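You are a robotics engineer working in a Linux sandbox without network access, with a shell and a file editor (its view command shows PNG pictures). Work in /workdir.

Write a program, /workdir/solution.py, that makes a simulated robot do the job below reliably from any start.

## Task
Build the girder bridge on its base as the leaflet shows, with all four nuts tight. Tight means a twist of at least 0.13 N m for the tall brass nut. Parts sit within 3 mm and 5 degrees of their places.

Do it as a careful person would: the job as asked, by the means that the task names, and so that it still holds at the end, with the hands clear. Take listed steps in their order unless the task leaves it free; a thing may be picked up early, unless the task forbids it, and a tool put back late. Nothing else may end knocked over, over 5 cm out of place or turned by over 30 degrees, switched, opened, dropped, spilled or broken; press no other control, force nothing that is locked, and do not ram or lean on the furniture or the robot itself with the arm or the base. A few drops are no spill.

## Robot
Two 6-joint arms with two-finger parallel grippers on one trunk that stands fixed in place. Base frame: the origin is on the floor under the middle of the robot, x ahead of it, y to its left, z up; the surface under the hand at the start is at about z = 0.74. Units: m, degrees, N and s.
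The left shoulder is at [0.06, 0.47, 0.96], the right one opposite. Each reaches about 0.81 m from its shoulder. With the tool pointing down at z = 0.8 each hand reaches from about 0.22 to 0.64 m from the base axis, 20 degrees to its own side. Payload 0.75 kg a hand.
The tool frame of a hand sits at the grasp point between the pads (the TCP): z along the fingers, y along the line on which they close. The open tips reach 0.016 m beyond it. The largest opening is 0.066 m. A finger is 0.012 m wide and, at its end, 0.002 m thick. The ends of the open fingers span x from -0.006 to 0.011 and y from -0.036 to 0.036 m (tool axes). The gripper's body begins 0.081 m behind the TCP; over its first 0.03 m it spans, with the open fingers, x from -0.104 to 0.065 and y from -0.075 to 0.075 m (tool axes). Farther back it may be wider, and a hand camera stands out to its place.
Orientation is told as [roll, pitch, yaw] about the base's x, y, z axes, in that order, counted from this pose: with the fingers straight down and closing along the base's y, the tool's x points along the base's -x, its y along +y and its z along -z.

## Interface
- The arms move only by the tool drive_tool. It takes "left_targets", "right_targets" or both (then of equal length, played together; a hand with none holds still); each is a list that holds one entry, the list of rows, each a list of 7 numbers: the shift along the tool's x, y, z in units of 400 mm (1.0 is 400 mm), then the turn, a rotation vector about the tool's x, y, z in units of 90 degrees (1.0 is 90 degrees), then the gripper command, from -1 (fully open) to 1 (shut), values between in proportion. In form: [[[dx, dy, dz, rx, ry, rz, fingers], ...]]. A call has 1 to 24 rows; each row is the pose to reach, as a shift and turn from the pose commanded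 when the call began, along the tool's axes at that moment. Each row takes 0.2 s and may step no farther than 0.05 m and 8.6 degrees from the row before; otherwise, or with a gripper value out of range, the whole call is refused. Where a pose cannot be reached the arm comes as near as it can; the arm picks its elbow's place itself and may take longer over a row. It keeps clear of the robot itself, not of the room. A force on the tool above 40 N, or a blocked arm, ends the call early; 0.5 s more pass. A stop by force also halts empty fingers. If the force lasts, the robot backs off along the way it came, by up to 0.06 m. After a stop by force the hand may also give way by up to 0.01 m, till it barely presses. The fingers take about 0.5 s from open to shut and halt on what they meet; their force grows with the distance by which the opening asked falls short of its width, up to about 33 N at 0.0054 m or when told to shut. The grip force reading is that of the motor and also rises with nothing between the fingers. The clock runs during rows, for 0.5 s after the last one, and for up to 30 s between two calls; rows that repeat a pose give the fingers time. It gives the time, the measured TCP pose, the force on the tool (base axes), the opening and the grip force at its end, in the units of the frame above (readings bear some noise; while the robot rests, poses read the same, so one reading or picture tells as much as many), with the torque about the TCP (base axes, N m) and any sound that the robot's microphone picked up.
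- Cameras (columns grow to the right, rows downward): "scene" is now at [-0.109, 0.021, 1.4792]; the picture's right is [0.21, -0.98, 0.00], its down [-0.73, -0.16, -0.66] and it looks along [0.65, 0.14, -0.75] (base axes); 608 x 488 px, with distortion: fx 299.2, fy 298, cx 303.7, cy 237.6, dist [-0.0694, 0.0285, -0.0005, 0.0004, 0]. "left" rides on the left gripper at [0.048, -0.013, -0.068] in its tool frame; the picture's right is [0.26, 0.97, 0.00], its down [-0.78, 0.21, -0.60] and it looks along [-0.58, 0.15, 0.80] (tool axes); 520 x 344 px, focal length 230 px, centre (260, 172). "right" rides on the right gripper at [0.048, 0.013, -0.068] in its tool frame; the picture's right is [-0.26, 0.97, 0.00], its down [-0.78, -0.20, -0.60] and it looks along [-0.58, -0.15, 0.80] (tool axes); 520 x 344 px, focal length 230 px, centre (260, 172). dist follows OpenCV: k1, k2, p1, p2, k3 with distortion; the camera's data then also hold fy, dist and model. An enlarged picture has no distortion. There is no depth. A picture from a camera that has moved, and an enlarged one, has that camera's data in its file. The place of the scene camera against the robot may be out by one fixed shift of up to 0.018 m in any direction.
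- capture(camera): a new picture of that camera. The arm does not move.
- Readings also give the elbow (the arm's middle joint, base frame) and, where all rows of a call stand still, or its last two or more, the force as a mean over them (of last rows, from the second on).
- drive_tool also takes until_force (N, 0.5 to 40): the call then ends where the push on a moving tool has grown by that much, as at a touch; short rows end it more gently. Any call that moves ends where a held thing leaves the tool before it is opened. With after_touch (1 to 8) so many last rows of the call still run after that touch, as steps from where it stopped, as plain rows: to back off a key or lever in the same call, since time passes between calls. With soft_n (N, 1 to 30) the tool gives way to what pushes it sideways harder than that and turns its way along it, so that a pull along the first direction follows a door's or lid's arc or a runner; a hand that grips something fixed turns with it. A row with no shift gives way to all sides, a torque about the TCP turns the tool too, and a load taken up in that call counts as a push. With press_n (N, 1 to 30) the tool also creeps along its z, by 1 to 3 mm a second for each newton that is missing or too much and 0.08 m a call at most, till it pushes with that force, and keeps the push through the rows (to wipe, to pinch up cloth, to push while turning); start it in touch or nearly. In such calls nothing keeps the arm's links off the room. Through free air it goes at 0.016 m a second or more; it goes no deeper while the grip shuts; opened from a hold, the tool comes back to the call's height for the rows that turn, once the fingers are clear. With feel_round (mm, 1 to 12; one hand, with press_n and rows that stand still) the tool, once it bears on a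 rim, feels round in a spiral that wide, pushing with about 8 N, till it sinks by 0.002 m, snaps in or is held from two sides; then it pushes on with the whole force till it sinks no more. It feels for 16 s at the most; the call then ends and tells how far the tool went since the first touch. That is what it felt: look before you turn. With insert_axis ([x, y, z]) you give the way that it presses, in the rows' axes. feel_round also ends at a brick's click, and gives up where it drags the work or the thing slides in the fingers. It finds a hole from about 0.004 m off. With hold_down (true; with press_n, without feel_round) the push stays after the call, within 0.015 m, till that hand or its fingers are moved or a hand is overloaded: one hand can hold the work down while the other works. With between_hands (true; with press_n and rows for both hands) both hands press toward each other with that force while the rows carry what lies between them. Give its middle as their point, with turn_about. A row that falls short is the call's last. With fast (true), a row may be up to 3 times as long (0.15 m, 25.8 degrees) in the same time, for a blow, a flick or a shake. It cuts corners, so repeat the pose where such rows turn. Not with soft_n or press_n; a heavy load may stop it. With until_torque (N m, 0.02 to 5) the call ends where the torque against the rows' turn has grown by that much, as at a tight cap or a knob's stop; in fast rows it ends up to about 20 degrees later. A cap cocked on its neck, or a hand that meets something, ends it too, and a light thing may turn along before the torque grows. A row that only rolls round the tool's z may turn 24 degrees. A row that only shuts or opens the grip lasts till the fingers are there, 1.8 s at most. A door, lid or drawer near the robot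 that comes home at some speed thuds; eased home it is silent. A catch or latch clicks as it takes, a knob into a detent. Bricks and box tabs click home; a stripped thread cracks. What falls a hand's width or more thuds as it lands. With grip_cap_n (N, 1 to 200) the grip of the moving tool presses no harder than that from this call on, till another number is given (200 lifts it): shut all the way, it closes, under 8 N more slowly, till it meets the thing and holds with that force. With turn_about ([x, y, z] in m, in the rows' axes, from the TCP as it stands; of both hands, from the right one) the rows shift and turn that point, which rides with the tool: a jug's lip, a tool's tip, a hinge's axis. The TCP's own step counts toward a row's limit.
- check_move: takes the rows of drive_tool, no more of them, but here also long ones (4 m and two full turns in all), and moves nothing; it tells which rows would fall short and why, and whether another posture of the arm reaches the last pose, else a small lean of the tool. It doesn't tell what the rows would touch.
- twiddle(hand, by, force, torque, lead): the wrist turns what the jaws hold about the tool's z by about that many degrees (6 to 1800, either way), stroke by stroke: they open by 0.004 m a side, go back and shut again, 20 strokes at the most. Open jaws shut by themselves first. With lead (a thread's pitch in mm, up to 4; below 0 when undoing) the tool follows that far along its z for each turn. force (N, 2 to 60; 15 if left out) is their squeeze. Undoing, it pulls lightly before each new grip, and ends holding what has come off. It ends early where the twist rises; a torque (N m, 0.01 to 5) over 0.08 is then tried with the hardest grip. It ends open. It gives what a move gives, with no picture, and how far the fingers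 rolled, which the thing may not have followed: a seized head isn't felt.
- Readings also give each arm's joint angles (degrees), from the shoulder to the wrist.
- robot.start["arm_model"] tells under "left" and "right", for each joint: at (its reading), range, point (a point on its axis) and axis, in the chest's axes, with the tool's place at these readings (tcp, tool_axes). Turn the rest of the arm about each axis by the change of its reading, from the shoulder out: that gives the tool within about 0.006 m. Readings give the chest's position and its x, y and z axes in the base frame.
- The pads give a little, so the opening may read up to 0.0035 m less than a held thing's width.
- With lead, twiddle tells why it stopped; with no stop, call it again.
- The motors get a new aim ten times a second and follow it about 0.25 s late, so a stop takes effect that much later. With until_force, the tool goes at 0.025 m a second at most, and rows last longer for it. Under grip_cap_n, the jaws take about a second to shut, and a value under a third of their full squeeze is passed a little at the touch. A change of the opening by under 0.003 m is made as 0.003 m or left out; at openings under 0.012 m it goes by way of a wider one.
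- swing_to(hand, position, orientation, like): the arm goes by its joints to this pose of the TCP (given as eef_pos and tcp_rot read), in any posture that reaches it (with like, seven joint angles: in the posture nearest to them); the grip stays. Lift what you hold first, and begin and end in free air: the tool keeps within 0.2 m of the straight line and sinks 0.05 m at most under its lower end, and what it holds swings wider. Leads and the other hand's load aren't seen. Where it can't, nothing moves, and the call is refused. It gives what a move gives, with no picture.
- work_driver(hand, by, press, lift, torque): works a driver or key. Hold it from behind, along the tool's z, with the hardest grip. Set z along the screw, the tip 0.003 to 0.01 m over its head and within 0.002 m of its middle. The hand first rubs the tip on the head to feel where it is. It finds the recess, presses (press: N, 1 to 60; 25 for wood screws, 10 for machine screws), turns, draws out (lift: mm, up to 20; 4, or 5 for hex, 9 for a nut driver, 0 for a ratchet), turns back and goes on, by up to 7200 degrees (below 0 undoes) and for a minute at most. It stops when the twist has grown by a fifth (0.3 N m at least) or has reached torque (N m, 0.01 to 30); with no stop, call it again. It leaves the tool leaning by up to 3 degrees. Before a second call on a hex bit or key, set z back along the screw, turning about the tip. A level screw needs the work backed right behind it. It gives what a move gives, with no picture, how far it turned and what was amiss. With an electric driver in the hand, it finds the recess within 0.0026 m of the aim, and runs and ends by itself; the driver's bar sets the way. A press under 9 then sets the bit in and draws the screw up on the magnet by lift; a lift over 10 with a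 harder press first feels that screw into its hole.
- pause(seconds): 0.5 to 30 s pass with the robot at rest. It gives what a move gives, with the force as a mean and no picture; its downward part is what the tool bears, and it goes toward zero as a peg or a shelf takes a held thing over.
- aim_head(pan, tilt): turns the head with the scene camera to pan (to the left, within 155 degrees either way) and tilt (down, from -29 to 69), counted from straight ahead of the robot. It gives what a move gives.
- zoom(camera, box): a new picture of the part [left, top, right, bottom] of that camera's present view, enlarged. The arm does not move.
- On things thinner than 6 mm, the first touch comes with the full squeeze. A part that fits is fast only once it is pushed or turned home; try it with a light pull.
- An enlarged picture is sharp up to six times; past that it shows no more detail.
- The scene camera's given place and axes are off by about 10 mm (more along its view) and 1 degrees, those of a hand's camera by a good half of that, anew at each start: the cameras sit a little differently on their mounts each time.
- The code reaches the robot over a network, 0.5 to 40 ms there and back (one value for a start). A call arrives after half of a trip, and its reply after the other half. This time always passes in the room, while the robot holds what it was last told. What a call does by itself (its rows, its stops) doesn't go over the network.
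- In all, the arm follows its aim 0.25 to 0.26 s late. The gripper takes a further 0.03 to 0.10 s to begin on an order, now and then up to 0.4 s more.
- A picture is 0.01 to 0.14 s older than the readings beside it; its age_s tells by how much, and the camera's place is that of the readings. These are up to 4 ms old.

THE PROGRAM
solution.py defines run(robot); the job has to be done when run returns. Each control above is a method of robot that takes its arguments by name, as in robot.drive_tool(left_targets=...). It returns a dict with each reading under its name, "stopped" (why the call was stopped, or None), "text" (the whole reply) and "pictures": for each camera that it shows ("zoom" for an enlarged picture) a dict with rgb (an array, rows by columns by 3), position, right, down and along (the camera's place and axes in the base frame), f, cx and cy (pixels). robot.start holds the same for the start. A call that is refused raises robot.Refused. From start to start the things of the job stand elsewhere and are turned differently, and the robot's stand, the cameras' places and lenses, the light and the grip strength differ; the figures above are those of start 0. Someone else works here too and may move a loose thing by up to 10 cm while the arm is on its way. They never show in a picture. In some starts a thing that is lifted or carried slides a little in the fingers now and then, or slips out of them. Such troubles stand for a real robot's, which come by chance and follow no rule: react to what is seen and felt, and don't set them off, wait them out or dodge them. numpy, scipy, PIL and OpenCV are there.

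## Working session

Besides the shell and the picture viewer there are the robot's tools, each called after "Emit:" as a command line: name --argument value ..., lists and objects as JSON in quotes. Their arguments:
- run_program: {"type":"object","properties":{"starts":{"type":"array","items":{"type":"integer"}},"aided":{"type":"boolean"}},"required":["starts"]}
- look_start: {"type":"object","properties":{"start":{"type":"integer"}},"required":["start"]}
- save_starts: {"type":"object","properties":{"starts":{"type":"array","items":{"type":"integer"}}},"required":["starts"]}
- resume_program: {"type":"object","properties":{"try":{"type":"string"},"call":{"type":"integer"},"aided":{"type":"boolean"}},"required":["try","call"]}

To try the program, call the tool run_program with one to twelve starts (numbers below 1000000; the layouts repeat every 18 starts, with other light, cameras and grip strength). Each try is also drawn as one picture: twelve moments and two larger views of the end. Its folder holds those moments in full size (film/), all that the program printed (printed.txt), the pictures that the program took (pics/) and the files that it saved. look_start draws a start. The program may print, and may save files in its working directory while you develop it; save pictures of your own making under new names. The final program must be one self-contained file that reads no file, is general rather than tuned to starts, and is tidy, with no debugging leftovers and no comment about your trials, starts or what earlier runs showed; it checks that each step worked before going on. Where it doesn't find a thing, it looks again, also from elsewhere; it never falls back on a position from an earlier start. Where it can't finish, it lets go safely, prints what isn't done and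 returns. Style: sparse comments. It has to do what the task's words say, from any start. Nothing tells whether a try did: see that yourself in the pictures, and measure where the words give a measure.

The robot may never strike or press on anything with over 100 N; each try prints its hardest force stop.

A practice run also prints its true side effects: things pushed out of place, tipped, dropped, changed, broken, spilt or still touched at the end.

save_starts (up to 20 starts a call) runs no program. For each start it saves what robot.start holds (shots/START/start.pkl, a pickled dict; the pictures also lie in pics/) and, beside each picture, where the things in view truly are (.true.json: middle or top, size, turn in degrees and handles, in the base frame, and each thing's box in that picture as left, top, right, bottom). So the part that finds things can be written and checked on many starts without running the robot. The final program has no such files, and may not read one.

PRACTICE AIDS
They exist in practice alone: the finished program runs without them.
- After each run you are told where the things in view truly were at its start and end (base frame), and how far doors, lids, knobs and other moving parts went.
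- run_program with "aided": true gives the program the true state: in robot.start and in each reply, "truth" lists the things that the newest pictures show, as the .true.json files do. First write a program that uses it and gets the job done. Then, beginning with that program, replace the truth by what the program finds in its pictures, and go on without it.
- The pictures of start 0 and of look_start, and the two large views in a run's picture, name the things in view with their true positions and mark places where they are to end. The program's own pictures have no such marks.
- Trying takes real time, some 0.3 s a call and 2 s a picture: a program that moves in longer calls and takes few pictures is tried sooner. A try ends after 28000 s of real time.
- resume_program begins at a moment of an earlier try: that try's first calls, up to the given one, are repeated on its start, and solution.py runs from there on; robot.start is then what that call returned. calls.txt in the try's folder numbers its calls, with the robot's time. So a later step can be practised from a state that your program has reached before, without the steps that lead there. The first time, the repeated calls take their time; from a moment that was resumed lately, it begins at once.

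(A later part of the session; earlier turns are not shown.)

```bash
cd /workdir && cat src/f_plan.py
```

```text
# ---------------------------------------------------------------- choosing grips and places to set things down

HOVER = 7 * MM
RELAY = 3
RIM = np.pad(BASE.shape.skin[BASE.shape.skin[:, 2] < 5 * MM], ((0, 0), (0, 1)))


class Hold:
    """A way to hold a part at a pose: how wide the fingers may open there, and how far above it they must let go."""

    def __init__(self, cost, at, opening, drop):
        self.cost, self.at, self.opening, self.drop = cost, at, opening, drop


class Move:
    def __init__(self, arm, part, grip, pick, put, seat=None):
        self.arm, self.part, self.grip, self.pick, self.put, self.seat = arm, part, grip, pick, put, seat
        self.cost, self.base = pick.cost + put.cost + part.kind.effort[grip], arm.room.base.at


Slide = namedtuple('Slide', 'goal move blockers zone')


def entry(kind, seat):
    """How far above its seat a part's holes meet the tips that they go over."""
    tips = (TOP + 98.5) * MM if kind is TIE and abs(seat[0, 3]) < 0.05 else kind.tips
    return tips - seat[2, 3] - kind.holes[0, 2]


class Planner:
    def __init__(self, room, arms):
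        self.room, self.arms, self.failed = room, arms, []

    def reach(self, arm, kind, at, grips, rise, least_elbow):
        """The strain of holding a part at each pose, by grip and by turn of the part."""
        T = (at[..., None, :, :] @ kind.turns)[..., None, :, :, :] @ kind.grips[grips, None]
        return np.maximum(strain(arm.joints(T), least_elbow), strain(arm.joints(up(rise) @ T), least_elbow - 3)), T

    def holds(self, arm, kind, at, rise, but=(), grips=None, drops=(0,), least_elbow=30):
        """For each grip that works, the best way to hold a part at a pose."""
        grips = np.arange(len(kind.grips)) if grips is None else np.array(grips, int)
        cost, T = self.reach(arm, kind, at, grips, rise, least_elbow)
        g, turn = np.nonzero(np.isfinite(cost + kind.effort[grips, None]))
        best = {}
        for drop, spare in product(drops, (7 * MM, 4 * MM)):
            extra = drop / 0.012 + (spare < 5 * MM) * 0.5
            worth = np.array([grips[a] not in best or best[grips[a]].cost > cost[a, b] + extra for a, b in zip(g, turn)], bool)
            if not worth.any():
                continue
            a, b = g[worth], turn[worth]
            opening = np.minimum(kind.widths[grips[a]] + 2 * spare, OPEN)
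            balls = place(gripper(opening), up(drop) @ T[a, b])
            gap = self.room.gap(balls, but, 7 * MM, clutter=False)
            clutter = self.room.clutter_gap(balls).min(-1)
            total = cost[a, b] + extra + np.square((7 * MM - gap) / (3.5 * MM)) + 4 * (clutter < 2 * MM) + (clutter < 8 * MM)
            for k in np.flatnonzero((gap > 1.5 * MM) & (clutter > -3 * MM) & ((balls[..., 2] - balls[..., 3]).min(-1) > TABLE + MM)):
                if grips[a[k]] not in best or total[k] < best[grips[a[k]]].cost:
                    best[grips[a[k]]] = Hold(total[k], at @ kind.turns[b[k]], opening[k], drop)
        return best

    def shun(self, arm, kind, holds, end):
        """Raises the cost of holds that are like those of moves which failed at this end ('pick' or 'put')."""
        for move, (grip, hold) in product(self.failed, holds.items()):
            if move.part.kind is kind and np.linalg.norm(apply(getattr(move, end).at - hold.at, kind.shape.middle)) < 0.015:
                hold.cost += 0.7 + 2 * (move.arm is arm and kind.styles[grip] == kind.styles[move.grip])
        return holds

    def picks(self, arm, part):
        at = max(part.at @ np.array(part.kind.ends), key=lambda T: T[:3, 2] @ (shoulder(arm.side) - T[:3, 3]))
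        return self.shun(arm, part.kind, self.holds(arm, part.kind, at, 0.04, [part], least_elbow=20), 'pick')

    def puts(self, arm, kind, seat, but):
        drops = (0, 0.01, 0.02, 0.03) if kind is PIER else (0.007,) if kind is NUT else (0, 0.005)
        holds = self.holds(arm, kind, self.room.base.at @ seat, entry(kind, seat) + 0.02, but, np.flatnonzero(kind.firm), drops)
        return self.shun(arm, kind, holds, 'put')

    def to_seat(self, parts, seats):
        """The best next move that brings one of the parts to, or nearer to, one of the seats."""
        kind = parts[0].kind
        picks = {(arm, part): self.picks(arm, part) for arm in self.arms for part in parts}
        puts = {(arm, n): self.puts(arm, kind, seat, parts[:len(parts) == 1]) for arm in self.arms for n, seat in enumerate(seats)}
        moves = [Move(arm, part, grip, picks[arm, part][grip], put, seats[n]) for (arm, n), holds in puts.items()
                 for part in parts for grip, put in holds.items() if grip in picks[arm, part]]
        best = min(moves, key=lambda move: move.cost, default=None)
        if best and best.cost < 7:
            return best
        onward = self.table(kind, [(arm, holds) for (arm, _), holds in puts.items()])
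        for part in sorted(parts, key=lambda p: self.table(kind, [(arm, picks[arm, p]) for arm in self.arms]).min()):
            relay = self.aside(part, onward)
            if relay:
                return relay if best is None or relay.cost + RELAY < best.cost else best
        return best

    def table(self, kind, found):
        """The least cost by arm and grip, from (arm, holds) pairs."""
        cost = np.full((len(self.arms), len(kind.grips)), np.inf)
        for arm, holds in found:
            for grip, hold in holds.items():
                cost[self.arms.index(arm), grip] = min(cost[self.arms.index(arm), grip], hold.cost)
        return cost

    def spots(self, part, avoid):
        """Poses on the free table, or on the bare base, where a part can stand well clear of everything."""
        kind, room = part.kind, self.room
        yaws = np.arange(0, 2 * np.pi / len(kind.turns) - 0.01, 22.5 * DEG)
        x, y, yaw = np.array(list(product(np.arange(*AREA[:, 0], 0.015), np.arange(*AREA[:, 1], 0.02), yaws))).T
        at = flat(x, y, TABLE, yaw)
        foot = kind.shape.skin[kind.shape.skin[:, 2] < 2 * MM]
        ends = apply(at, foot[[foot[:, 0].argmin(), foot[:, 0].argmax()]])
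        at = at[(ends[..., :2] @ room.safe[:, :2].T + room.safe[:, 2] < 0).all((1, 2))]
        foot = np.c_[foot, np.zeros(len(foot))][::len(foot) // 16 + 1]
        balls = place(foot, at)
        at = at[(room.gap(balls, [part], clutter=False) > 0.016) & (room.floor_gap(balls).min(-1) > 0.012)]
        if avoid is not None:
            at = at[((place(foot, at)[..., :2] @ avoid[:, :2].T + avoid[:, 2]).max(-1) > 0.025).all(-1)]
        if kind in (PIER, GIRDER) and avoid is None:
            x, y, yaw = np.array(list(product((-0.04, -0.02, 0, 0.02, 0.04), (-0.03, -0.015, 0, 0.015, 0.03), yaws))).T
            on_base = flat(x, y, TOP * MM, yaw)
            on_base = room.base.at @ on_base[np.abs(place(foot, on_base)[..., 1]).max(1) < 0.055]
            at = np.concatenate([at, on_base[room.gap(place(foot, up(0.02) @ on_base), [part], clutter=False) > 0.016]])
        return at

    def aside(self, part, onward=None, avoid=None):
        """A move to a free spot from where the part gets on best, given the cost of its last move by arm and grip."""
        kind = part.kind
        picks = [self.picks(arm, part) for arm in self.arms]
        first = self.table(kind, zip(self.arms, picks)) + kind.effort
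        last = kind.effort + (np.zeros_like(first) if onward is None else onward)
        spots = self.spots(part, avoid)
        if not (np.isfinite(first).any() and np.isfinite(last).any() and len(spots)):
            return None
        grips = set()
        for style, cost in product(np.unique(kind.styles), (*first, *last, kind.effort)):
            alike = np.flatnonzero(kind.styles == style)
            grips.add(alike[(cost[alike] + 1e-3 * kind.effort[alike]).clip(0, 1e3).argmin()])
        grips = sorted(grips)
        first, last = first[:, grips], last[:, grips]
        there = np.array([[self.reach(arm, kind, spots, [grip], 0.04, 24)[0].min((1, 2)) for grip in grips] for arm in self.arms])
        way = 3 * np.linalg.norm(spots[:, :2, 3] - part.at[:2, 3], axis=1)
        checked, doubt = {}, np.zeros(len(spots))
        for _ in range(80):
            rest = (there + last[..., None]).min((0, 1))
            hop = (there + doubt + rest).min(2) + kind.effort[grips] + 2 * RELAY
            total = first[..., None] + there + way + doubt + np.minimum(rest, (there + hop[..., None]).min((0, 1)))
            a, g, k = np.unravel_index(total.argmin(), total.shape)
            if not np.isfinite(total[a, g, k]):
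                break
            if k in checked:
                move = Move(self.arms[a], part, grips[g], picks[a][grips[g]], checked[k][a][grips[g]])
                move.cost = total[a, g, k]
                return move
            checked[k] = [self.holds(arm, kind, spots[k], 0.04, [part], grips, least_elbow=24) for arm in self.arms]
            there[..., k] = self.table(kind, zip(self.arms, checked[k]))[:, grips]
            doubt += 0.15 + 0.3 * (np.linalg.norm(spots[:, :2, 3] - spots[k, :2, 3], axis=1) < 0.025)
            doubt[list(checked)] = 0
        return None

    def put_away(self, arm):
        """A move that sets the held part down on a free spot, however it sits in the fingers; upright if it can."""
        part, opening = arm.held, min(arm.width() + 0.012, OPEN)
        places = self.spots(part, None)[:, None] @ part.kind.turns[::1 + 2 * part.kind.round]
        for rest, end in product(part.kind.rests, part.kind.ends):
            spots = places.reshape(-1, 4, 4) @ rest @ end
            tools = spots @ inv(arm.grip)
            cost = strain(arm.joints(tools), 24) + strain(arm.joints(up(0.04) @ tools), 24) + 4 * (1 + tools[:, 2, 2])
            cost += 3 * np.linalg.norm(spots[:, :2, 3] - (0.36, 0.1 * arm.side), axis=1)
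            for k in np.argsort(cost)[:200]:
                balls = place(gripper(opening), tools[k])
                if np.isfinite(cost[k]) and self.room.gap(balls, [part]) > 5 * MM and (balls[:, 2] - balls[:, 3]).min() > TABLE - MM:
                    hold = Hold(0, spots[k], opening, 0)
                    return Move(arm, part, 0, hold, hold)
        raise Trouble(f'there is no free spot for the {part.kind.name}')

    def top_strain(self, bases, spare):
        """For each pose of the base: the strain of putting on the trusses, ties and nuts, with some reach to spare."""
        cost = np.zeros(len(bases))
        for kind in (NUT, TRUSS, TIE):
            grips = np.flatnonzero(kind.firm & (kind.effort < 2.2) & (kind.leans % 15 == 0))
            for seat in kind.seats:
                k = np.flatnonzero(np.isfinite(cost))
                if len(k):
                    costs = [self.reach(arm, kind, flat(spare, -spare * arm.side, 0) @ bases[k] @ seat, grips, entry(kind, seat) + 0.02, 30)[0]
                             for arm in self.arms]
                    cost[k] += (np.min(costs, (0, 3)) + kind.effort[grips]).min(-1)
        return cost

    def slid(self, slides):
        base = self.room.base.at
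        return flat(base[0, 3] + slides[..., 0], base[1, 3] + slides[..., 1], TABLE, heading(base) + slides[..., 2])

    def station(self):
        """A slide of the base that brings its top within reach; None if it is in reach."""
        if self.top_strain(self.room.base.at[None], 4 * MM)[0] < 10:
            return None
        slides = np.array(list(product(np.arange(-0.18, 0.001, 0.01), np.arange(-0.2, 0.201, 0.01), (-12 * DEG, 0, 12 * DEG))))
        slide = self.best_slide(slides, self.top_strain(self.slid(slides), 12 * MM))
        if slide is None:
            raise Trouble('the base cannot be brought within reach')
        return slide

    def unblock(self, parts, seats, most):
        """A slide of the base after which one of the parts can be taken and seated, at a cost below `most`; or None."""
        room, base, kind = self.room, self.room.base.at, parts[0].kind
        slides = np.array(list(product((0, -0.025, -0.05), (-0.06, -0.045, -0.03, 0, 0.03, 0.045, 0.06), (0,))))
        cost = []
        for at in self.slid(slides):
            room.set_base(at)
            cost.append((self.table(kind, [(arm, self.picks(arm, part)) for arm in self.arms for part in parts]) + kind.effort).min()
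                        + self.table(kind, [(arm, self.puts(arm, kind, seat, ())) for arm in self.arms for seat in seats]).min())
        room.set_base(base)
        return self.best_slide(slides, np.where(np.array(cost) < most, cost, np.inf))

    def best_slide(self, slides, cost):
        """Of these slides (x, y, yaw), the best that can be made, by a seated part as a handle or else by pushing."""
        room, base = self.room, self.room.base.at
        cost = cost + 50 * np.hypot(slides[:, 0], 1.5 * slides[:, 1]) + 8 * np.abs(slides[:, 2])
        handles = [(arm, part, grip, pick) for part in room.seated() if part.kind in (PIER, GIRDER, DECK) and len(room.seated()) < 8
                   for arm in self.arms for grip, pick in self.picks(arm, part).items() if part.kind.firm[grip]]
        movable = {part: any(self.picks(arm, part) for arm in self.arms) for part in room.loose()}
        best = (np.inf, None)
        for k in np.argsort(cost)[:400]:
            if cost[k] >= best[0]:
                break
            goal = self.slid(slides[k])
            swept = place(RIM, self.slid(np.outer(np.linspace(0.3, 1, 8) ** 2, slides[k]))).reshape(-1, 4)
            blockers = [part for part in room.loose() if part.kind.distance(apply(inv(part.at), swept[:, :3])).min()
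                        < min(0.014, part.kind.distance(apply(inv(part.at) @ base, RIM[:, :3])).min() - MM)]
            total = cost[k] + 3 * len(blockers) + 600 * max(0.015 - room.floor_gap(swept).min(), 0)
            if total < best[0] and all(movable[part] for part in blockers):
                moves = [Move(arm, part, grip, pick, Hold(0, goal @ inv(base) @ pick.at, pick.opening, 0)) for arm, part, grip, pick in handles]
                for move in moves:
                    move.cost += strain(move.arm.joints(move.put.at @ move.part.kind.grips[move.grip])) + 8 * (move.part.kind is not DECK)
                move = min(moves, key=lambda m: m.cost, default=None)
                total += move.cost / 4 if move else 5
                if total < best[0]:
                    best = total, Slide(goal, move, blockers, ConvexHull(swept[:, :2]).equations)
        return best[1]

    def shove(self, home):
        """The best push of the base toward a pose: the arm, the tool's pose on the base, and where the base goes."""
        room, base = self.room, self.room.base.at
        way, turn = (home - base)[:2, 3], np.clip(heading(inv(base) @ home), -6 * DEG, 6 * DEG)
        best = (np.inf, None)
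        for side, length in product(range(4), (0.02, 0.035, 0.05, 0.07)):
            face = flat(0, 0, 0, side * np.pi / 2) @ flat(-BASE.shape.high[side % 2], 0, 10.5 * MM)
            shift = length * (base @ face)[:2, 0]
            gain = np.linalg.norm(way) - np.linalg.norm(way - shift)
            t = np.linspace(0, 1, 5)
            path = flat(*(base[:2, 3] + np.outer(t, shift)).T, TABLE, heading(base) + t * turn)
            cost = -200 * gain + 600 * max(0.01 - room.floor_gap(place(RIM, path[1:])).min(), 0)
            for arm, lean, roll in product(self.arms, (25, 35), (0, 1)) if gain > 4 * MM else ():
                R = spin(1, -lean * DEG) @ DOWN @ spin(2, roll * np.pi)
                touch = face @ pose(R, -R @ (FINGER[0, 1 + roll] * MM, 0, PAD[2]))
                total = cost + strain(arm.joints(np.array([path @ touch, up(0.04) @ path @ touch]))).max() + lean / 25
                if total < best[0]:
                    hand = place(gripper(OPEN), base @ touch)
                    behind = hand - np.r_[0.02 * shift / length, 0, 0]
                    if room.gap(hand, [room.base], clutter=False) > 4 * MM and room.gap(behind) > 4 * MM:
                        best = total, (arm, touch, path[-1])
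        if best[1] is None:
            raise Trouble('the base cannot be pushed')
        return best[1]
```

```bash
cd /workdir && cat src/h_job.py
```

```text
# ---------------------------------------------------------------- the job

class Job:
    def __init__(self, robot):
        self.robot, self.room = robot, Room()
        self.arms = [Arm(robot, self.room, name) for name in ('left', 'right')]
        self.scene = Scene(robot)
        self.planner, self.hands = Planner(self.room, self.arms), Hands(self.room, self.scene)
        self.home, self.slides, self.pushes = None, 0, 0

    def missing(self, kind):
        return len(kind.seats) - sum(part.kind is kind for part in self.room.parts)

    def open_seats(self, kind):
        taken = [part.seat for part in self.room.seated() if part.kind is kind]
        return [seat for seat in kind.seats if not any(np.allclose(other[:2, 3], seat[:2, 3], atol=5 * MM) for other in taken)]

    def due(self):
        return next((kind for kind in KIT if self.open_seats(kind)), None)

    def slack_nuts(self):
        return [part for part in self.room.seated() if part.kind is NUT and not part.tight]

    def astray(self):
        """How far the base is from where it stood before it was drawn near."""
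        return 0 if self.home is None else np.linalg.norm((self.home - self.room.base.at)[:2, 3])

    def undone(self):
        """What is still to do, in words."""
        left = [f'{len(self.open_seats(kind))} {kind.name}(s) not in place' for kind in KIT if self.open_seats(kind)]
        left += [f'{len(self.slack_nuts())} nut(s) not tight'] * bool(self.slack_nuts())
        return left + ['the base not back in its place'] * bool(self.astray() > 0.04)

    def use(self, arm):
        for other in self.arms:
            if other is not arm:
                other.park()
        return arm

    def survey(self):
        """Finds the base, the loose parts and the clutter afresh; parts that are out of sight keep their places."""
        room, first = self.room, self.scene.cam is None
        for arm in self.arms:
            arm.park()
        pic = self.scene.panorama()
        cam = room.find_base(pic, pic.told if first else self.scene.cam)
        before = [part for part in room.loose() if not (part.hidden or any(part is arm.held for arm in self.arms))]
        room.parts, due = [part for part in room.parts if part not in before], self.due()
        for seat in self.open_seats(due) if due and not first else ():
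            if self.missing(due):
                room.find_on_pins(pic, cam, due, seat)
        for kind in (TRUSS, DECK, GIRDER, TIE, PIER, NUT):
            room.find_parts(pic, cam, kind, self.missing(kind), fallen=not first)
        for part in before:
            if self.missing(part.kind) > 0 and all(np.linalg.norm(part.middle() - other.middle()) > 0.015 for other in room.parts):
                room.parts.append(part)
        if first:
            cam = self.scene.cam = room.refine(pic, cam)
        room.map_clutter(pic, cam)
        log('survey', room.base.at[:2, 3] * 1e3, heading(room.base.at) / DEG, 'missing', [self.missing(k) for k in KIT])  #DEV

    def spot_parts(self, arm, pic, fallen=False):
        for kind in KIT:
            for part in self.room.find_parts(pic, pic.cam, kind, self.missing(kind), [(hand_shape(arm.width()), arm.tool(pic.q))], fallen):
                part.hidden = True

    def calibrate(self, arm):
        self.use(arm).set_fingers(OPEN)
        for pic in arm.calibrate():
            self.spot_parts(arm, pic)
        log('calibrated', np.round(arm.error[:6] / DEG, 1).tolist(), arm.error[6:12], arm.error[12:], 'missing', [self.missing(k) for k in KIT])  #DEV

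    def visit(self, spot, distances=(0.24, 0.32)):
        """Brings a hand's camera to where it sees a spot; gives that arm, if any can."""
        offers = [(strain(q), arm, q) for arm in self.arms for q in arm.viewpoints([spot], distances, (10, 30, 50))]
        if offers:
            _, arm, q = min(offers, key=lambda offer: offer[0])
            self.use(arm).travel(q, OPEN)
            arm.drive([arm.aim])
            return arm

    def search(self, kind):
        """Looks over the table from the hands, round the base first, till a part of this kind turns up."""
        around = [(0.1, -0.1), (0.1, 0.1), (0, -0.22), (0, 0.22), (-0.13, -0.1), (-0.13, 0.1), (0.15, 0.35), (-0.12, 0.35), (-0.12, -0.33)]
        for x, y in around:
            arm = self.visit(self.room.base.at[:3, 3] + (x, y, 0))
            if arm:
                self.spot_parts(arm, arm.look(), True)
                if self.room.loose(kind):
                    return
        raise Trouble(f'no {kind.name} is to be found')

    def verify(self, part):
        """Has a close look at a part that seems to have fallen into a seat."""
        arm = self.visit(part.middle(), (0.16, 0.22, 0.3))
        if arm:
            self.hands.check(arm, part, part.near)
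        part.near = None

    def carry(self, move):
        log(describe(move))  #DEV
        self.use(move.arm)
        self.planner.failed.append(move)
        if self.hands.grasp(move):
            self.hands.lift(move.arm, move.part)
            if move.seat is None:
                self.hands.set_down(move)
            elif move.part.kind is NUT:
                self.hands.start_nut(move)
            else:
                self.hands.seat(move)
        self.planner.failed.pop()

    def fetch(self, kind):
        """Brings a part to its seat, or a step nearer; what lies on the base goes first."""
        planner, seats = self.planner, self.open_seats(kind)
        parts = [part for part in self.room.loose() if self.room.support(part.middle()) > TABLE][:1] or self.room.loose(kind)
        if not parts:
            return self.search(kind)
        move = planner.to_seat(parts, seats) if parts[0].kind is kind else planner.aside(parts[0])
        awkward = move.pick.cost + move.part.kind.effort[move.grip] if move else np.inf
        slide = awkward > 9 and self.slides < 6 and self.room.support(parts[0].middle()) == TABLE and planner.unblock(parts, seats, awkward - 4)
        if slide:
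            self.slide_base(slide)
        elif move:
            self.carry(move)
        else:
            raise Trouble(f'there is no way to move a {parts[0].kind.name} on')

    def slide_base(self, slide):
        """Clears a part out of the base's way or, once that is free, slides the base."""
        log('slide', (slide.goal - self.room.base.at)[:2, 3] * 1e3, slide.move and describe(slide.move), [part.kind.name for part in slide.blockers])  #DEV
        if slide.blockers:
            moves = [self.planner.aside(part, avoid=slide.zone) for part in slide.blockers]
            if not any(moves):
                raise Trouble(f'a {slide.blockers[0].kind.name} is in the way of the base')
            return self.carry(min(filter(None, moves), key=lambda move: move.cost))
        self.home = self.room.base.at if self.home is None else self.home
        self.slides += 1
        if slide.move:
            self.use(slide.move.arm)
            self.hands.drag(slide.move)
        else:
            self.push(slide.goal)

    def push(self, goal):
        arm, touch, goal = self.planner.shove(goal)
        log('PUSH', arm.name, self.room.base.at[:2, 3] * 1e3, goal[:2, 3] * 1e3, self.home[:2, 3] * 1e3, heading(inv(self.room.base.at) @ self.home) / DEG)  #DEV
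        self.hands.push(self.use(arm), touch, goal)

    def run_down(self, nut):
        arm = min(self.arms, key=lambda a: self.planner.reach(a, NUT, nut.at, [TURNING], 0.02, 24)[0].min())
        self.hands.turn_nut(self.use(arm), nut)

    def push_back(self):
        if not self.pushes:
            self.survey()
        self.pushes += 1
        self.push(self.home)

    def step(self):
        """Does the next thing; False when nothing is left."""
        kind = self.due()
        uncalibrated = [arm for arm in self.arms if not arm.calibrated]
        doubtful = [part for part in self.room.loose() if part.near is not None]
        if uncalibrated:
            self.calibrate(uncalibrated[0])
        elif doubtful:
            self.verify(doubtful[0])
        elif self.slack_nuts():
            self.run_down(self.slack_nuts()[0])
        elif kind:
            slide = kind is TRUSS and len(self.open_seats(TRUSS)) == 2 and self.slides < 6 and self.planner.station()
            self.slide_base(slide) if slide else self.fetch(kind)
        elif self.astray() > 0.025 and self.pushes < 8:
            self.push_back()
        else:
            return False
        return True

    def empty_hands(self, blindly):
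        for arm in self.arms:
            if arm.held:
                self.hands.set_down(self.planner.put_away(self.use(arm)), blindly)

    def recover(self, setbacks):
        for arm in self.arms:
            self.hands.let_go(arm)
        self.survey()
        self.empty_hands(setbacks > 1)

    def build(self):
        """Works step by step; after a setback it looks at everything afresh and empties its hands."""
        setbacks, unsure, seated = 0, True, 0
        for _ in range(250):
            try:
                if unsure:
                    self.recover(setbacks)
                    unsure = False
                elif not self.step():
                    break
            except Exception as trouble:
                print(f'Setback: {trouble}.')
                log('TROUBLE', trouble, traceback.format_exc().split('  File')[-2].split('\n')[0][-30:] if isinstance(trouble, Trouble) else traceback.format_exc())  #DEV
                setbacks, unsure = setbacks + 1, True
            if len(self.room.seated()) > seated:
                setbacks, seated = 0, len(self.room.seated())
            save(self)  #DEV
            if setbacks > 9:
                break

    def finish(self):
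        for action in [lambda arm=arm: self.hands.let_go(arm) for arm in self.arms] + [lambda: self.empty_hands(True)] + [arm.park for arm in self.arms]:
            try:
                action()
            except Exception as trouble:
                print(f'Setback: {trouble}.')
        left = self.undone()
        print('Not done: ' + '; '.join(left) + '.' if left else 'The bridge is built and its four nuts are tight.')


def run(robot):
    job = Job(robot)
    job.build()
    job.finish()
```

```bash
cd /workdir && cat src/g_hands.py
```

```text
# ---------------------------------------------------------------- taking a part, and putting it where it goes

PADS = pose(p=PAD)
HAND_SIGMA = sigma(1.3, 0.25)
# where to look for a part in the fingers: its pivot (degrees) and its slide along the tool's x and z (mm)
SLIPS = [(0, 0, 0)] + [(pivot, x, z) for pivot in (0, -12, 12, -25, 25, -40, 40) for x, z in ((0, 0), (0, 5), (-4, 0), (4, 0)) if pivot == 0 or x == 0]


def holes_miss(kind, at, goal):
    """How far a part's holes are, sideways, from where the goal has them; how far above; and the part's tilt."""
    d = apply(inv(goal) @ at, kind.holes) - kind.holes
    return np.linalg.norm(d[:, :2], axis=1).max(), d[:, 2].max(), np.arccos(min(goal[:3, 2] @ at[:3, 2], 1))


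def surroundings(kind, at, margin):
    return apply(at, box(*zip(kind.shape.low - margin, kind.shape.high + margin)))


class Hands:
    def __init__(self, room, scene):
        self.room, self.scene = room, scene

    def built(self, but=None):
        """The base and its seated parts, as bodies to fit."""
        bodies = {part: (part.kind.shape, ['base', part.seat]) for part in self.room.seated() if part is not but}
        return {self.room.base: (BASE.shape, ['base']), **bodies}

    def locate(self, arm, part, search=(10, 7, 5, 3, 2, 1)):
        """Measures a loose part from the hand; if it is perched on something, from the head too."""
        kind, middle = part.kind, pose(p=part.middle())
        points, posture = surroundings(kind, part.at, (search[0] + 3) * MM), inv(middle) @ part.at
        pic = arm.look(points)
        views = [(pic, [pic.cam])] + ([(self.scene.look(points), [self.scene.cam])] if part.perched else [])
        twist = 0.01 if kind.round and part.at[2, 2] > 0.9 else 10
        spread = sigma(5, (6, 6, twist)) if part.perched else sigma((10, 10, 1.2), (0.2, 0.2, twist))
        fits = [fit(views, {part: (kind.shape, ['part', posture])}, arm.screens() + self.room.screens([part]),
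                    {'part': middle @ flat(0, 0, 0, turn * DEG)}, {'part': spread}, search) for turn in ((0, -20, 20) if kind is NUT and search[0] > 5 else (0,))]
        poses, _, seen, _ = max(fits, key=lambda f: f.merit)
        log('locate', kind.name, seen[part], offset(inv(middle) @ poses['part']))  #DEV
        if seen[part] < 0.6:
            self.room.forget(part)
            raise Trouble(f'the {kind.name} is not where it was')
        part.at = (poses['part'] if part.perched else flat(*poses['part'][:3, 3], heading(poses['part']))) @ posture

    def grasp(self, move):
        """Shuts the fingers on the part; False if it stands so differently that the grip has to be chosen anew."""
        arm, part, kind = move.arm, move.part, move.part.kind
        grip, width = kind.grips[move.grip], kind.widths[move.grip]
        part.at = planned = move.pick.at
        if part.seat is not None:
            part.seat = inv(self.room.base.at) @ planned
        rise = apply(planned, kind.shape.skin)[:, 2].max() + 8 * MM - place(gripper(move.pick.opening), planned @ grip)[:, 2].min()
        arm.travel(arm.joints(up(rise + 0.012) @ part.at @ grip), move.pick.opening)
        arm.bias = LAG
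        for attempt in range(7):
            arm.stroke(up(rise) @ part.at @ grip)
            if part.seat is None:
                self.locate(arm, part, (10, 7, 5, 3, 2, 1) if attempt == 0 else (5, 3, 2, 1))
            elif attempt % 3 == 0:
                self.sight(arm, kind, part.at)
            change = offset(inv(planned) @ part.at)
            if np.linalg.norm(change[:3]) > 0.012 or np.linalg.norm(change[3:]) > 8 * DEG:
                return False
            miss = offset(inv(up(rise) @ part.at @ grip @ PADS) @ arm.tool() @ PADS)
            aside = np.linalg.norm((apply(arm.tool(), PAD) - apply(part.at @ grip, PAD))[:2])
            log(' align', aside * 1e3, miss, arm.q[2] / DEG)  #DEV
            if aside < (1.2 + 0.25 * attempt) * MM and np.linalg.norm(miss[3:]) < 2 * DEG:
                break
            arm.learn(attempt)
        else:
            raise Trouble(f'the {arm.name} hand does not settle over the {kind.name}')
        arm.sink((part.at @ grip)[2, 3], 4 * MM, 3 * MM)
        miss = offset(inv(part.at @ grip @ PADS) @ arm.tool() @ PADS)
        log(' down', miss, (arm.tool() - part.at @ grip)[:3, 3] * 1e3)  #DEV
        if arm.tool()[2, 3] - (part.at @ grip)[2, 3] > 3.5 * MM:
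            raise Trouble(f'the fingers do not get down round the {kind.name}')
        found = arm.set_fingers(0)
        log(' width', found * 1e3, width * 1e3, arm.reply[arm.name + '_grasp_force'])  #DEV
        if not -4.5 * MM < found - width < 3 * MM:
            arm.set_fingers(move.pick.opening)
            raise Trouble(f'the fingers shut on {found * 1000:.0f} mm, which is no {kind.name}')
        slide = inv(grip @ PADS) @ inv(part.at) @ arm.tool() @ PADS
        arm.grip = inv(grip @ PADS @ pose(spin(1, offset(slide)[4]), slide[:3, 3] * (1, 0, 1)) @ inv(PADS))
        return True

    def lift(self, arm, part):
        arm.held, arm.span = part, arm.width()
        part.seat, part.near, part.hidden, part.perched = None, None, False, False
        arm.shift(0.025, 4 * MM)
        self.inspect(arm)

    def views(self, arm, kind, at, more=None):
        """A part from the head and from the hand, whose pose may be off by a little ('hand')."""
        arm.trim()
        points = surroundings(kind, at, 10 * MM)
        pictures = [self.scene.look(points if more is None else np.vstack([points, more])), arm.look(points)] + ([] if more is None else [arm.look()])
        return [(pic, [arm.tool(), 'hand', arm.mount] if n else [self.scene.cam]) for n, pic in enumerate(pictures)]

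    def sight(self, arm, kind, at):
        """Measures where the base stands, and the hand against it; gives the views and the doubt about the hand."""
        room, bodies = self.room, self.built()
        views = self.views(arm, kind, at, surroundings(BASE, room.base.at, 5 * MM))
        best = (-1, None, None)
        for search in ((4, 3, 2, 1, 0.6), (10, 7, 5, 3, 2, 1, 0.6), (25, 18, 12, 8, 6, 4, 3, 2, 1, 0.6)):
            poses, spread, seen, _ = fit(views, bodies, arm.screens() + room.screens(bodies), {'base': room.base.at, 'hand': np.eye(4)},
                                      {'base': sigma((search[0], search[0], 0.01), (0.01, 0.01, search[0] / 3)), 'hand': HAND_SIGMA}, search)
            if seen[None] > best[0] + 0.05:
                best = seen[None], poses, spread['hand']
            if best[0] > 0.65:
                break
        share, poses, doubt = best
        log(' base', search[0], share, offset(inv(room.base.at) @ poses['base']), 'hand', offset(poses['hand']))  #DEV
        if share < 0.45:
            raise Trouble('the base is not where it was')
        room.set_base(poses['base'])
        arm.trim(poses['hand'])
        return [views[0], (views[1][0], [arm.tool(), 'hand', arm.mount])], doubt + np.diag(sigma(0.2, 0.05) ** 2)

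    def inspect(self, arm, with_base=False):
        """Measures how the part sits in the fingers."""
        part, kind = arm.held, arm.held.kind
        views, doubt = self.sight(arm, kind, part.at) if with_base else (self.views(arm, kind, part.at), HAND_SIGMA)
        bodies = {part: (kind.shape, [arm.tool(), 'hand', PADS, 'slip', inv(PADS) @ arm.grip])}
        screens = arm.screens() + self.room.screens([part])
        fits = []
        for pivot, x, z in SLIPS:
            fits.append(fit(views, bodies, screens, {'slip': pose(spin(1, pivot * DEG), (x * MM, 0, z * MM)), 'hand': np.eye(4)},
                            {'slip': sigma((3, 0.6, 3), (1.5, 8, 2)), 'hand': doubt}, (5, 3, 2, 1, 0.6) if fits else (3, 2, 1.5, 1, 0.6)))
            if fits[0].share[part] > 0.8 and np.linalg.norm(offset(fits[0].poses['slip']) / sigma(3, 5)) < 1:
                break
        best = max(fits, key=lambda f: f.merit + (f is fits[0]) * (6 + 0.08 * abs(f.merit)))
        poses, share = best.poses, best.share[part]
        log(' inspect', len(fits) - 1, share, best.merit, offset(poses['slip']), 'hand', offset(poses['hand']), arm.width() * 1e3)  #DEV
        if share < 0.5 and best.merit < 0:
            raise Trouble(f'the {kind.name} is not to be seen in the fingers')
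        arm.move_stand(poses['hand'])
        arm.grip = PADS @ poses['slip'] @ inv(PADS) @ arm.grip
        if kind.round:  # a turn about its own axis cannot be seen
            arm.grip = arm.grip @ flat(0, 0, 0, np.arctan2(-arm.grip[1, 0], arm.grip[1, 1]))
        part.at = arm.tool() @ arm.grip

    def release(self, arm, opening, rise):
        arm.held = None
        arm.set_fingers(opening)
        arm.shift(rise, 6 * MM)

    def set_down(self, move, blindly=False):
        arm, part, goal = move.arm, move.part, move.put.at
        skin = part.kind.shape.skin
        arm.travel(arm.joints(up(0.022) @ goal @ inv(arm.grip)))
        arm.bias = LAG
        for attempt in range(4):
            arm.stroke(up(0.01) @ goal @ inv(arm.grip))
            if not blindly:
                self.inspect(arm)
            if np.abs(apply(part.at - goal, skin)[:, :2]).max() < 4 * MM and (part.at @ inv(goal))[2, 2] > np.cos(1.5 * DEG):
                break
            arm.learn(attempt)
        height = apply(part.at, skin)[:, 2].min() - apply(goal, skin)[:, 2].min()
        left = arm.sink(arm.tool()[2, 3] - height - 0.5 * MM, 3 * MM)
        log(' set down', left * 1e3, offset(inv(goal) @ part.at))  #DEV
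        if left > 5 * MM and not blindly:
            raise Trouble(f'the {part.kind.name} does not get down to the table')
        rests = flat(*(part.at - goal)[:2, 3], 0) @ goal
        self.release(arm, move.put.opening, 0.03)
        part.at = rests
        self.locate(arm, part)

    def line_up(self, arm, seat, height):
        """Hovers with the held part's holes exactly over their pins; gives the holes' height."""
        kind, base = arm.held.kind, self.room.base
        for attempt in range(12):
            arm.stroke(up(height) @ base.at @ seat @ inv(arm.grip))
            for looked in (False, True):
                if looked:
                    self.inspect(arm, True)
                aside, above, tilt = holes_miss(kind, arm.tool() @ arm.grip, base.at @ seat)
                good = aside < (0.9 + 0.1 * attempt) * MM and tilt < (0.9 + 0.1 * attempt) * DEG and abs(above - height) < 4 * MM
                log(' over', looked, aside * 1e3, (above - height) * 1e3, tilt / DEG, (apply(inv(base.at @ seat) @ arm.tool() @ arm.grip, kind.holes) - kind.holes)[:, :2].ravel() * 1e3, np.round(arm.bias / DEG, 1).tolist(), arm.q[2] / DEG)  #DEV
                if not good and attempt % 4 < 3:
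                    break
            if good:
                return above
            arm.learn(attempt)
        raise Trouble(f'the {arm.name} hand does not settle over the pins')

    def approach(self, move):
        """Brings the held part over its seat; gives the seat, turned as the part is, and how far above it the pins' tips are."""
        arm, base = move.arm, self.room.base
        seat, depth = inv(move.base) @ move.put.at, entry(move.part.kind, move.seat)
        arm.travel(arm.joints(up(depth + HOVER + 0.012) @ base.at @ seat @ inv(arm.grip)))
        arm.drive([arm.aim])
        self.inspect(arm, True)
        arm.bias = LAG
        return seat, depth

    def seat(self, move):
        """Threads the held part on its pins, lowers it and lets go."""
        arm, part, kind = move.arm, move.part, move.part.kind
        seat, depth = self.approach(move)
        for _ in range(5):
            above = self.line_up(arm, seat, depth + HOVER)
            goals = sorted({max(depth - 0.011, move.put.drop), move.put.drop}, reverse=True)
            for goal in goals:
                height = arm.tool()[2, 3] - above + goal
                for radius in (3.5 * MM, 2.5 * MM):
                    left = arm.sink(height, 7 * MM, 2 * MM if above > depth else 4 * MM)
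                    log(' sink', left * 1e3, (arm.tool()[2, 3] - arm.target[2, 3]) * 1e3, arm.reply[arm.name + '_ft_force'])  #DEV
                    if left < 3 * MM:
                        break
                    arm.stir(radius, (len(kind.holes) - 1) * DEG)
                self.inspect(arm, True)
                aside, above, tilt = holes_miss(kind, part.at, self.room.base.at @ seat)
                log(' in', aside * 1e3, (above - depth) * 1e3, above * 1e3, tilt / DEG)  #DEV
                if aside > 4 * MM or above > depth - 5 * MM or tilt > 5 * DEG:
                    break
            else:
                self.release(arm, move.put.opening, 0.03)
                part.at = self.room.base.at @ move.seat
                return self.check(arm, part, move.seat)
            arm.shift(arm.tool()[2, 3] - arm.target[2, 3] + depth + HOVER + 0.005 - above, 4 * MM)
        raise Trouble(f'the {kind.name} does not go over its pins')

    def check(self, arm, part, seat):
        """Measures a part that should be in a seat, or a nut on its rod; if it is not, it counts as loose."""
        room, kind = self.room, part.kind
        second_look, expected = part.near is not None, inv(room.base.at) @ part.at
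        part.seat = part.near = None
        views, doubt = self.sight(arm, kind, part.at)
        spread = sigma((1, 1, 1.5), (2, 2, 15)) if kind is NUT else sigma((1.5, 1.5, 5), (3, 3, 0.01 if kind.round else 2))
        fits = [fit(views, {part: (kind.shape, [room.base.at, 'part'])}, arm.screens() + room.screens([part]),
                    {'part': expected @ flat(0, 0, 0, turn * DEG), 'hand': np.eye(4)}, {'part': spread, 'hand': doubt}, (6, 4, 3, 2, 1, 0.6))
                for turn in ((0, -20, 20) if kind is NUT else (0,))]
        poses, _, seen, _ = max(fits, key=lambda f: f.merit)
        log(' check', seen[part], offset(inv(seat) @ poses['part']))  #DEV
        if seen[part] < 0.55:
            room.forget(part)
            raise Trouble(f'the {kind.name} is not to be seen in its place')
        aside, above, tilt = holes_miss(kind, poses['part'], seat)
        part.at = room.base.at @ poses['part']
        part.hidden = part.perched = aside > 2.5 * MM or abs(above) > (11 if kind is NUT else 3.2) * MM or tilt > (6 if kind is NUT else 3.5) * DEG
        if part.perched:
            part.near = None if second_look else seat
            raise Trouble(f'the {kind.name} does not sit right')
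        part.seat = flat(*seat[:2, 3], poses['part'][2, 3], heading(poses['part'])) if kind is NUT else seat
        part.at = room.base.at @ part.seat

    def drag(self, move):
        """Slides the base to a new place by a seated part."""
        arm, part = move.arm, move.part
        if self.grasp(move):
            origin = arm.tool()
            self.slide(arm, origin, move.put.at @ inv(move.pick.at) @ origin)
            self.release(arm, move.pick.opening, 0.03)
            self.check(arm, part, part.seat)

    def slide(self, arm, origin, goal):
        """Takes the base along with the tool, which has hold of it at `origin`."""
        arm.haul(goal)
        at = arm.tool() @ inv(origin) @ self.room.base.at
        self.room.set_base(flat(*at[:2, 3], TABLE, heading(at)))

    def push(self, arm, touch, goal):
        """Pushes the base to a new place with the open fingertips; `touch` is the tool's pose on the base."""
        base = self.room.base
        back = flat(*-0.012 * touch[:2, 2] / np.linalg.norm(touch[:2, 2]), 0) @ touch
        arm.travel(arm.joints(up(0.025) @ base.at @ back), OPEN)
        arm.drive([arm.aim])
        self.sight(arm, BASE, base.at)
        arm.bias = LAG
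        for attempt in range(5):
            arm.stroke(up(0.006) @ base.at @ back)
            if np.linalg.norm((arm.tool() - arm.target)[:3, 3]) < 2.5 * MM:
                break
            arm.learn(attempt)
        arm.sink((base.at @ back)[2, 3], 3 * MM)
        self.slide(arm, base.at @ touch, goal @ touch)
        arm.glide(up(0.01) @ base.at @ back)
        arm.shift(0.02, 5 * MM)
        self.sight(arm, BASE, base.at)

    def wound_back(self, arm, at, grip):
        """The one of a nut's six like poses from which the wrist has the longest stroke."""
        q = arm.joints(at @ NUT.turns @ grip)
        return at @ NUT.turns[np.where(np.abs(q[:, 5]) < 154 * DEG, arm.room_to_roll(q), 0).argmax()]

    def start_nut(self, move):
        """Sets the held nut on its rod and gives it its first turn."""
        arm, nut = move.arm, move.part
        move.put.at = self.wound_back(arm, move.put.at, inv(arm.grip))
        seat, depth = self.approach(move)
        for _ in range(5):
            above = self.line_up(arm, seat, depth + HOVER)
            arm.sink(arm.tool()[2, 3] - above + depth - 6 * MM, 3 * MM)
            self.inspect(arm, True)
            aside, above, tilt = holes_miss(NUT, nut.at, self.room.base.at @ seat)
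            log(' in', aside * 1e3, (above - depth) * 1e3, above * 1e3, tilt / DEG)  #DEV
            if aside < 2.2 * MM and above < depth - 1.2 * MM and tilt < 4 * DEG:
                nut.seat, arm.held = seat @ up(above), None
                return self.twist(arm, nut)
            arm.shift(arm.tool()[2, 3] - arm.target[2, 3] + depth + HOVER + 0.005 - above, 4 * MM)
        raise Trouble('the nut does not sit on its rod')

    def turn_nut(self, arm, nut):
        hold = Hold(0, self.wound_back(arm, nut.at, NUT.grips[TURNING]), 0.021, 0)
        if self.grasp(Move(arm, nut, TURNING, hold, hold)):
            self.twist(arm, nut)

    def twist(self, arm, nut):
        """One stroke of the wrist. The nut is tight where the torque has risen well over the wrist's friction, or prises the fingers apart."""
        before, width, rises, tight = arm.q[5], arm.width(), [0.0], False
        while not tight and arm.room_to_roll(arm.aim) > 2 * DEG:
            torque = arm.roll(min((18 if max(rises[-2:]) < 0.065 else 5) * DEG, arm.room_to_roll(arm.aim)))
            if nut.seat[2, 3] > NUT.seats[0][2, 3] + 3 * MM or not arm.idle_torques:
                arm.idle_torques.append(torque)
            rises.append(torque - np.median(arm.idle_torques))
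            tight = np.mean(rises[-2:]) > (0.22 if arm.width() < width + 0.5 * MM else 0.16)
            if abs(arm.width() - width) > 1.1 * MM:
                break
        turned, height = abs(arm.q[5] - before), nut.seat[2, 3] - NUT.seats[0][2, 3]
        log(' twist', height * 1e3, turned / DEG, tight, np.median(arm.idle_torques), (arm.width() - width) * 1e3, np.round(np.array(rises[-9:]) * 100).astype(int))  #DEV
        seat = nut.seat @ flat(0, 0, -min(turned / (2 * np.pi) * THREAD, max(height, 0)), -turned)
        arm.relax()
        self.release(arm, 0.019, 0.02)
        nut.at = self.room.base.at @ seat
        self.check(arm, nut, flat(*seat[:2, 3], NUT.seats[0][2, 3]))
        nut.tight = tight and nut.seat[2, 3] < NUT.seats[0][2, 3] + 2.5 * MM

    def let_go(self, arm):
        """Frees fingers that are shut on nothing, or on something that stays where it is."""
        if arm.opening == 0 and not arm.held:
            arm.relax()
            self.release(arm, arm.width() + 8 * MM, 0.02)
```

```bash
cd /workdir && cat full.py dev.py t33.py lg.sh build.sh ed.py off.py; free -m; nproc
```

```text
import sys; sys.path.insert(0,'/workdir')
from dev import *
def run(robot):
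    try: bridge.run(Proxy(robot))
    except Exception:
        log(traceback.format_exc()); print(traceback.format_exc()[-200:])
    import resource; log('END cpu',time.process_time()-S['t0'],'MB',resource.getrusage(0).ru_maxrss/1e3)
"""Dev harness: logging, overlays, checkpoints."""
import os,sys,pickle,time,json,builtins,traceback
import numpy as np,cv2
import bridge
from bridge import *
np.set_printoptions(precision=1,suppress=True,linewidth=200)
S=dict(calls=0,clock=0,pics=0,n=0,t0=time.process_time())
def fmt(a):
    if isinstance(a,np.ndarray) and a.shape==(6,): return str(a*np.r_[[1e3]*3,[1/DEG]*3]) if np.abs(a[:3]).max()<0.1 else str(a)
    if isinstance(a,(float,np.floating)): return f'{a:.2f}'
    if isinstance(a,tuple): return '('+' '.join(f'{v:.4f}' for v in a)+')'
    return str(a)
def log(*a):
    with open('log.txt','a') as f: print(f"[{S['calls']} {S['clock']:.0f}s o{S['n']}]",*map(fmt,a),file=f)
def describe(m):
    k=m.part.kind; g=k.grips[m.grip]
    return f"MOVE {k.name} {m.arm.name[0]} lean {k.leans[m.grip]:.0f} pad {apply(g,PAD)*1e3} c {m.cost:.1f}={m.pick.cost:.1f}+{m.put.cost:.1f} drop {m.put.drop*1e3:.0f} {m.pick.at[:2,3]*1e3}->{m.put.at[:3,3]*1e3} {'SEAT' if m.seat is not None else ''}"
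bridge.log=log; bridge.describe=describe
class Proxy:
    def __init__(s,r): s.r=r; s.start=r.start; s.Refused=r.Refused
    def __getattr__(s,n):
        f=getattr(s.r,n)
        def g(**k):
            r=f(**k); S['calls']+=1; S['clock']=r.get('clock',S['clock']); S['last']=r
            if n in('zoom','capture'):
                for k,p in r['pictures'].items():
                    os.makedirs('p',exist_ok=True); p['src']=os.path.abspath(f"p/{S['calls']}.png"); cv2.imwrite(p['src'],np.asarray(p['rgb'])[...,::-1],[16,1])
            extra=[l for l in r['text'].split('\n') if l and not l.startswith(('clock','left_','right_','chest','head pan','left joints','right joints'))]
            if n not in('zoom','capture') and (r.get('stopped') or extra): log('!!',n,r.get('stopped'),extra)
            return r
        return g
def overlay(views,bodies,screens,poses):
    ims=[]
    for pic,mount in views:
        cam=chain(poses,mount); im=np.clip(pic.rgb,0,255).astype(np.uint8)[...,::-1].copy()
        pl={n:chain(poses,l) for n,(s,l) in bodies.items()}
        bl=[(s,chain(poses,l),m) for s,l,m in screens]+[(bodies[n][0],T,-1e-4) for n,T in pl.items()]
        for n,(s,l) in bodies.items():
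            i,uv,nn,o=visible(pic,cam,s,pl[n],bl,spacing=5)
            for (u,v),oo in zip(uv,o): cv2.circle(im,(int(u*16),int(v*16)),12,(255,0,255) if oo else (255,255,0),-1,cv2.LINE_AA,4)
        ims.append(im)
    h=max(i.shape[0] for i in ims); return np.hstack([np.pad(i,((0,h-i.shape[0]),(0,0),(0,0))) for i in ims])
_fit=bridge.fit
def fit(views,bodies,screens,poses,free,search):
    r=_fit(views,bodies,screens,poses,free,search)
    if views[0][0].size[0]<700 and 'camera' not in free and S.get('draw',1):
        os.makedirs('o',exist_ok=True); S['n']+=1; cv2.imwrite(f"o/{S['n']}.jpg",overlay(views,bodies,screens,r[0]),[1,80])
        with open(f"o/{S['n']}.pkl",'wb') as f: F(f).dump((views,bodies,screens,poses,free,search))
    return r
bridge.fit=fit
_init=Picture.__init__
def init(s,data,grey=None): _init(s,data,grey); s.src=data.get('src'); s.data={k:v for k,v in data.items() if k!='rgb'}
Picture.__init__=init
class F(pickle.Pickler):
    def persistent_id(s,o):
        if isinstance(o,Picture): return ('pic',o.src,o.grey,o.data,{k:getattr(o,k) for k in ('cam','tool','q') if hasattr(o,k)})
        if isinstance(o,Kind): return ('kind',o.name)
        if isinstance(o,Shape):
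            for k in KINDS.values():
                if k.shape is o: return ('shape',k.name)
def loadfit(f):
    from PIL import Image
    class U(pickle.Unpickler):
        def persistent_load(s,p):
            if p[0]=='pic':
                pic=Picture(dict(p[3],rgb=np.array(Image.open(p[1]).convert('RGB'))),p[2]); pic.__dict__.update(p[4]); return pic
            return KINDS[p[1]] if p[0]=='kind' else KINDS[p[1]].shape
    return U(open(f,'rb')).load()
KINDS={k.name:k for k in KIT+(BASE,)}
class P(pickle.Pickler):
    def persistent_id(s,o): return 'robot' if isinstance(o,Proxy) else o.name if isinstance(o,Kind) else None
def save(job,tag=''):
    os.makedirs('ck',exist_ok=True); import gzip
    with gzip.open(f"ck/{S['calls']}.pkl",'wb',1) as f: P(f).dump(job)
    if not os.path.exists('ck/start.pkl'): pickle.dump(job.robot.start,open('ck/start.pkl','wb'))
    log('CHECKPOINT',tag,'cpu',time.process_time()-S['t0'])
def load(robot,run,call):
    import gzip
    class U(pickle.Unpickler):
        def persistent_load(s,p): return robot if p=='robot' else KINDS[p]
    robot.start=pickle.load(open(f'/workdir/runs/{run}/ck/start.pkl','rb')); S['calls']=call
    return U(gzip.open(f'/workdir/runs/{run}/ck/{call}.pkl')).load()
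def wake(job):
    r=job.robot.pause(seconds=0.5)
    for a in job.arms:
        p=a.parked; a.note(r); a.adrift=True; a.aim=a.q; a.parked=p and abs(r[a.name+'_eef_pos'][1])>0.4
bridge.save=save; bridge.traceback=traceback
from off import *
import glob
NM={'bridge base':BASE,'cream pier':PIER,'green cross girder':GIRDER,'blue bridge deck':DECK,'red side truss':TRUSS,'yellow top tie':TIE,'tall brass nut':NUT}
def setup(s):
    r=R(); r.start=pickle.load(open(f'shots/{s%18}/start.pkl','rb')); job=Job(r); room=job.room
    ts=[t for f in glob.glob(f'shots/{s%18}/pics/*.true.json') for t in json.load(open(f))['things'] if t['name'] in NM]
    seen=set()
    for t in ts:
        if tuple(t['centre']) in seen: continue
        seen.add(tuple(t['centre'])); k=NM[t['name']]; p=Part(k,flat(*t['centre'][:2],TABLE,t['yaw']*DEG))
        if k is BASE: room.base=p
        else: room.parts.append(p)
    X,Y,Z=np.meshgrid(*[np.arange(a,b,CELL) for a,b in AREA.T],LAYERS,indexing='ij'); b=room.base.at[:3,3]
    solid=((X>b[0]+0.15+0.47*np.maximum(Z-.02,0))&(np.abs(Y-b[1])<0.21)&(Z<0.26))|((np.abs(X-0.44)<0.09)&(np.abs(Y-b[1]+0.23)<0.015)&(Z<0.04))|((np.abs(X-0.45)<0.1)&(np.abs(Y-b[1]-0.45)<0.015)&(Z<0.04))
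    room.clutter=np.float32(ndimage.distance_transform_edt(~solid,sampling=(CELL,CELL,LAYERS[1]))); room.floor=room.clutter[...,0]
    room.safe=ConvexHull(np.vstack([apply(t.at,t.kind.shape.corners*(0.9,1,1))[:,:2] for t in room.things()])).equations
    if os.environ.get('REAL'):
        run=sorted(glob.glob(f'runs/{os.environ["REAL"]}_start{s}'))[-1][5:]; calls=sorted(int(f[:-4]) for f in os.listdir(f'runs/{run}/ck') if f[0].isdigit())
        old=ck(run,calls[2]); room.base.at=old.room.base.at; room.parts=[Part(p.kind,p.at) for p in old.room.parts]; room.safe=old.room.safe
        if os.environ['REAL']>'034': room.clutter,room.floor=old.room.clutter,old.room.floor
        for a,o in zip(job.arms,old.arms): a.set_error(o.error)
    for a in job.arms: a.calibrated=True
    out=[]
    def carry(m):
        out.append(f"{m.part.kind.name[:2]}{'' if m.seat is not None else '~'}{m.arm.name[0]}{m.part.kind.leans[m.grip]:.0f}"+(f'({m.cost:.0f})' if m.cost>6 and m.seat is not None or m.pick.cost>3 else ''))
        m.part.at=m.put.at; m.part.seat=m.seat; m.part.tight=True
    def drag(m):
        d=(m.put.at-m.pick.at)[:2,3]*1e3; out.append(f'DRAG{m.part.kind.name[0]}({d[0]:.0f},{d[1]:.0f})'); room.set_base(m.put.at@inv(m.pick.at)@room.base.at); return True
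    def push(arm,touch,goal):
        d=(goal-room.base.at)[:2,3]*1e3; out.append(f'PUSH({d[0]:.0f},{d[1]:.0f})'); room.set_base(goal)
    def search(kind): raise Trouble('-')
    job.carry=carry; job.hands.drag=drag; job.hands.push=push; job.use=lambda a:a; job.survey=lambda:0; job.search=search
    return job,out
bridge.log=lambda *a:0
if __name__=='__main__':
  for s in map(int,sys.argv[1:]):
    job,out=setup(s); t=time.time(); b=job.room.base.at[:2,3]*1e3
    try:
        for n in range(60):
            if not job.step(): break
    except Trouble as e: out.append(str(e).upper())
    print(s,b.round().astype(int),' '.join(out),f'{time.time()-t:.0f}s',flush=True)
#!/bin/bash
# compact log: counts strokes instead of listing them
python - "$@" <<'P'
import sys,re
n=0
for l in open(f'/workdir/runs/{sys.argv[1]}/log.txt'):
    if re.search(r'over False| align ',l): n+=1; continue
    if re.search(sys.argv[2] if len(sys.argv)>2 else 'MOVE|check|  in |Trouble|!!|sink',l):
        print((f'({n})' if n else ''),re.sub(r' +',' ',re.sub(r'\[(\d+) \d+s (o\d+)\]',r'\1 \2',l.rstrip()))[:150]); n=0
P
#!/bin/bash
cd /workdir && cat src/*.py > bridge.py && python -m py_compile bridge.py
def sub(f,a,b,n=1):
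    f=f if '/' in f or f.endswith('.py') and '_' not in f[:2] else 'src/'+f
    s=open(f).read(); assert s.count(a)>=1,(f,a)
    if n==1: assert s.count(a)==1,(f,a,s.count(a))
    open(f,'w').write(s.replace(a,b))
def between(f,a,b,new):
    """replace from the start of a up to (not including) b"""
    f='src/'+f; s=open(f).read(); assert s.count(a)==1,(f,a,s.count(a))
    i=s.index(a); j=len(s) if b is None else s.index(b,i+1)
    open(f,'w').write(s[:i]+new+s[j:])
from dev import *
S['draw']=0
bridge.log=lambda *a: print(*map(fmt,a))
class R:
    Refused=KeyError
def ck(run,call):
    r=Proxy.__new__(Proxy); r.__dict__.update(r=None,Refused=KeyError); return load(r,run,call)
               total        used        free      shared  buff/cache   available
Mem:            3984         276        3781          13         100        3708
Swap:              0           0           0
2
```

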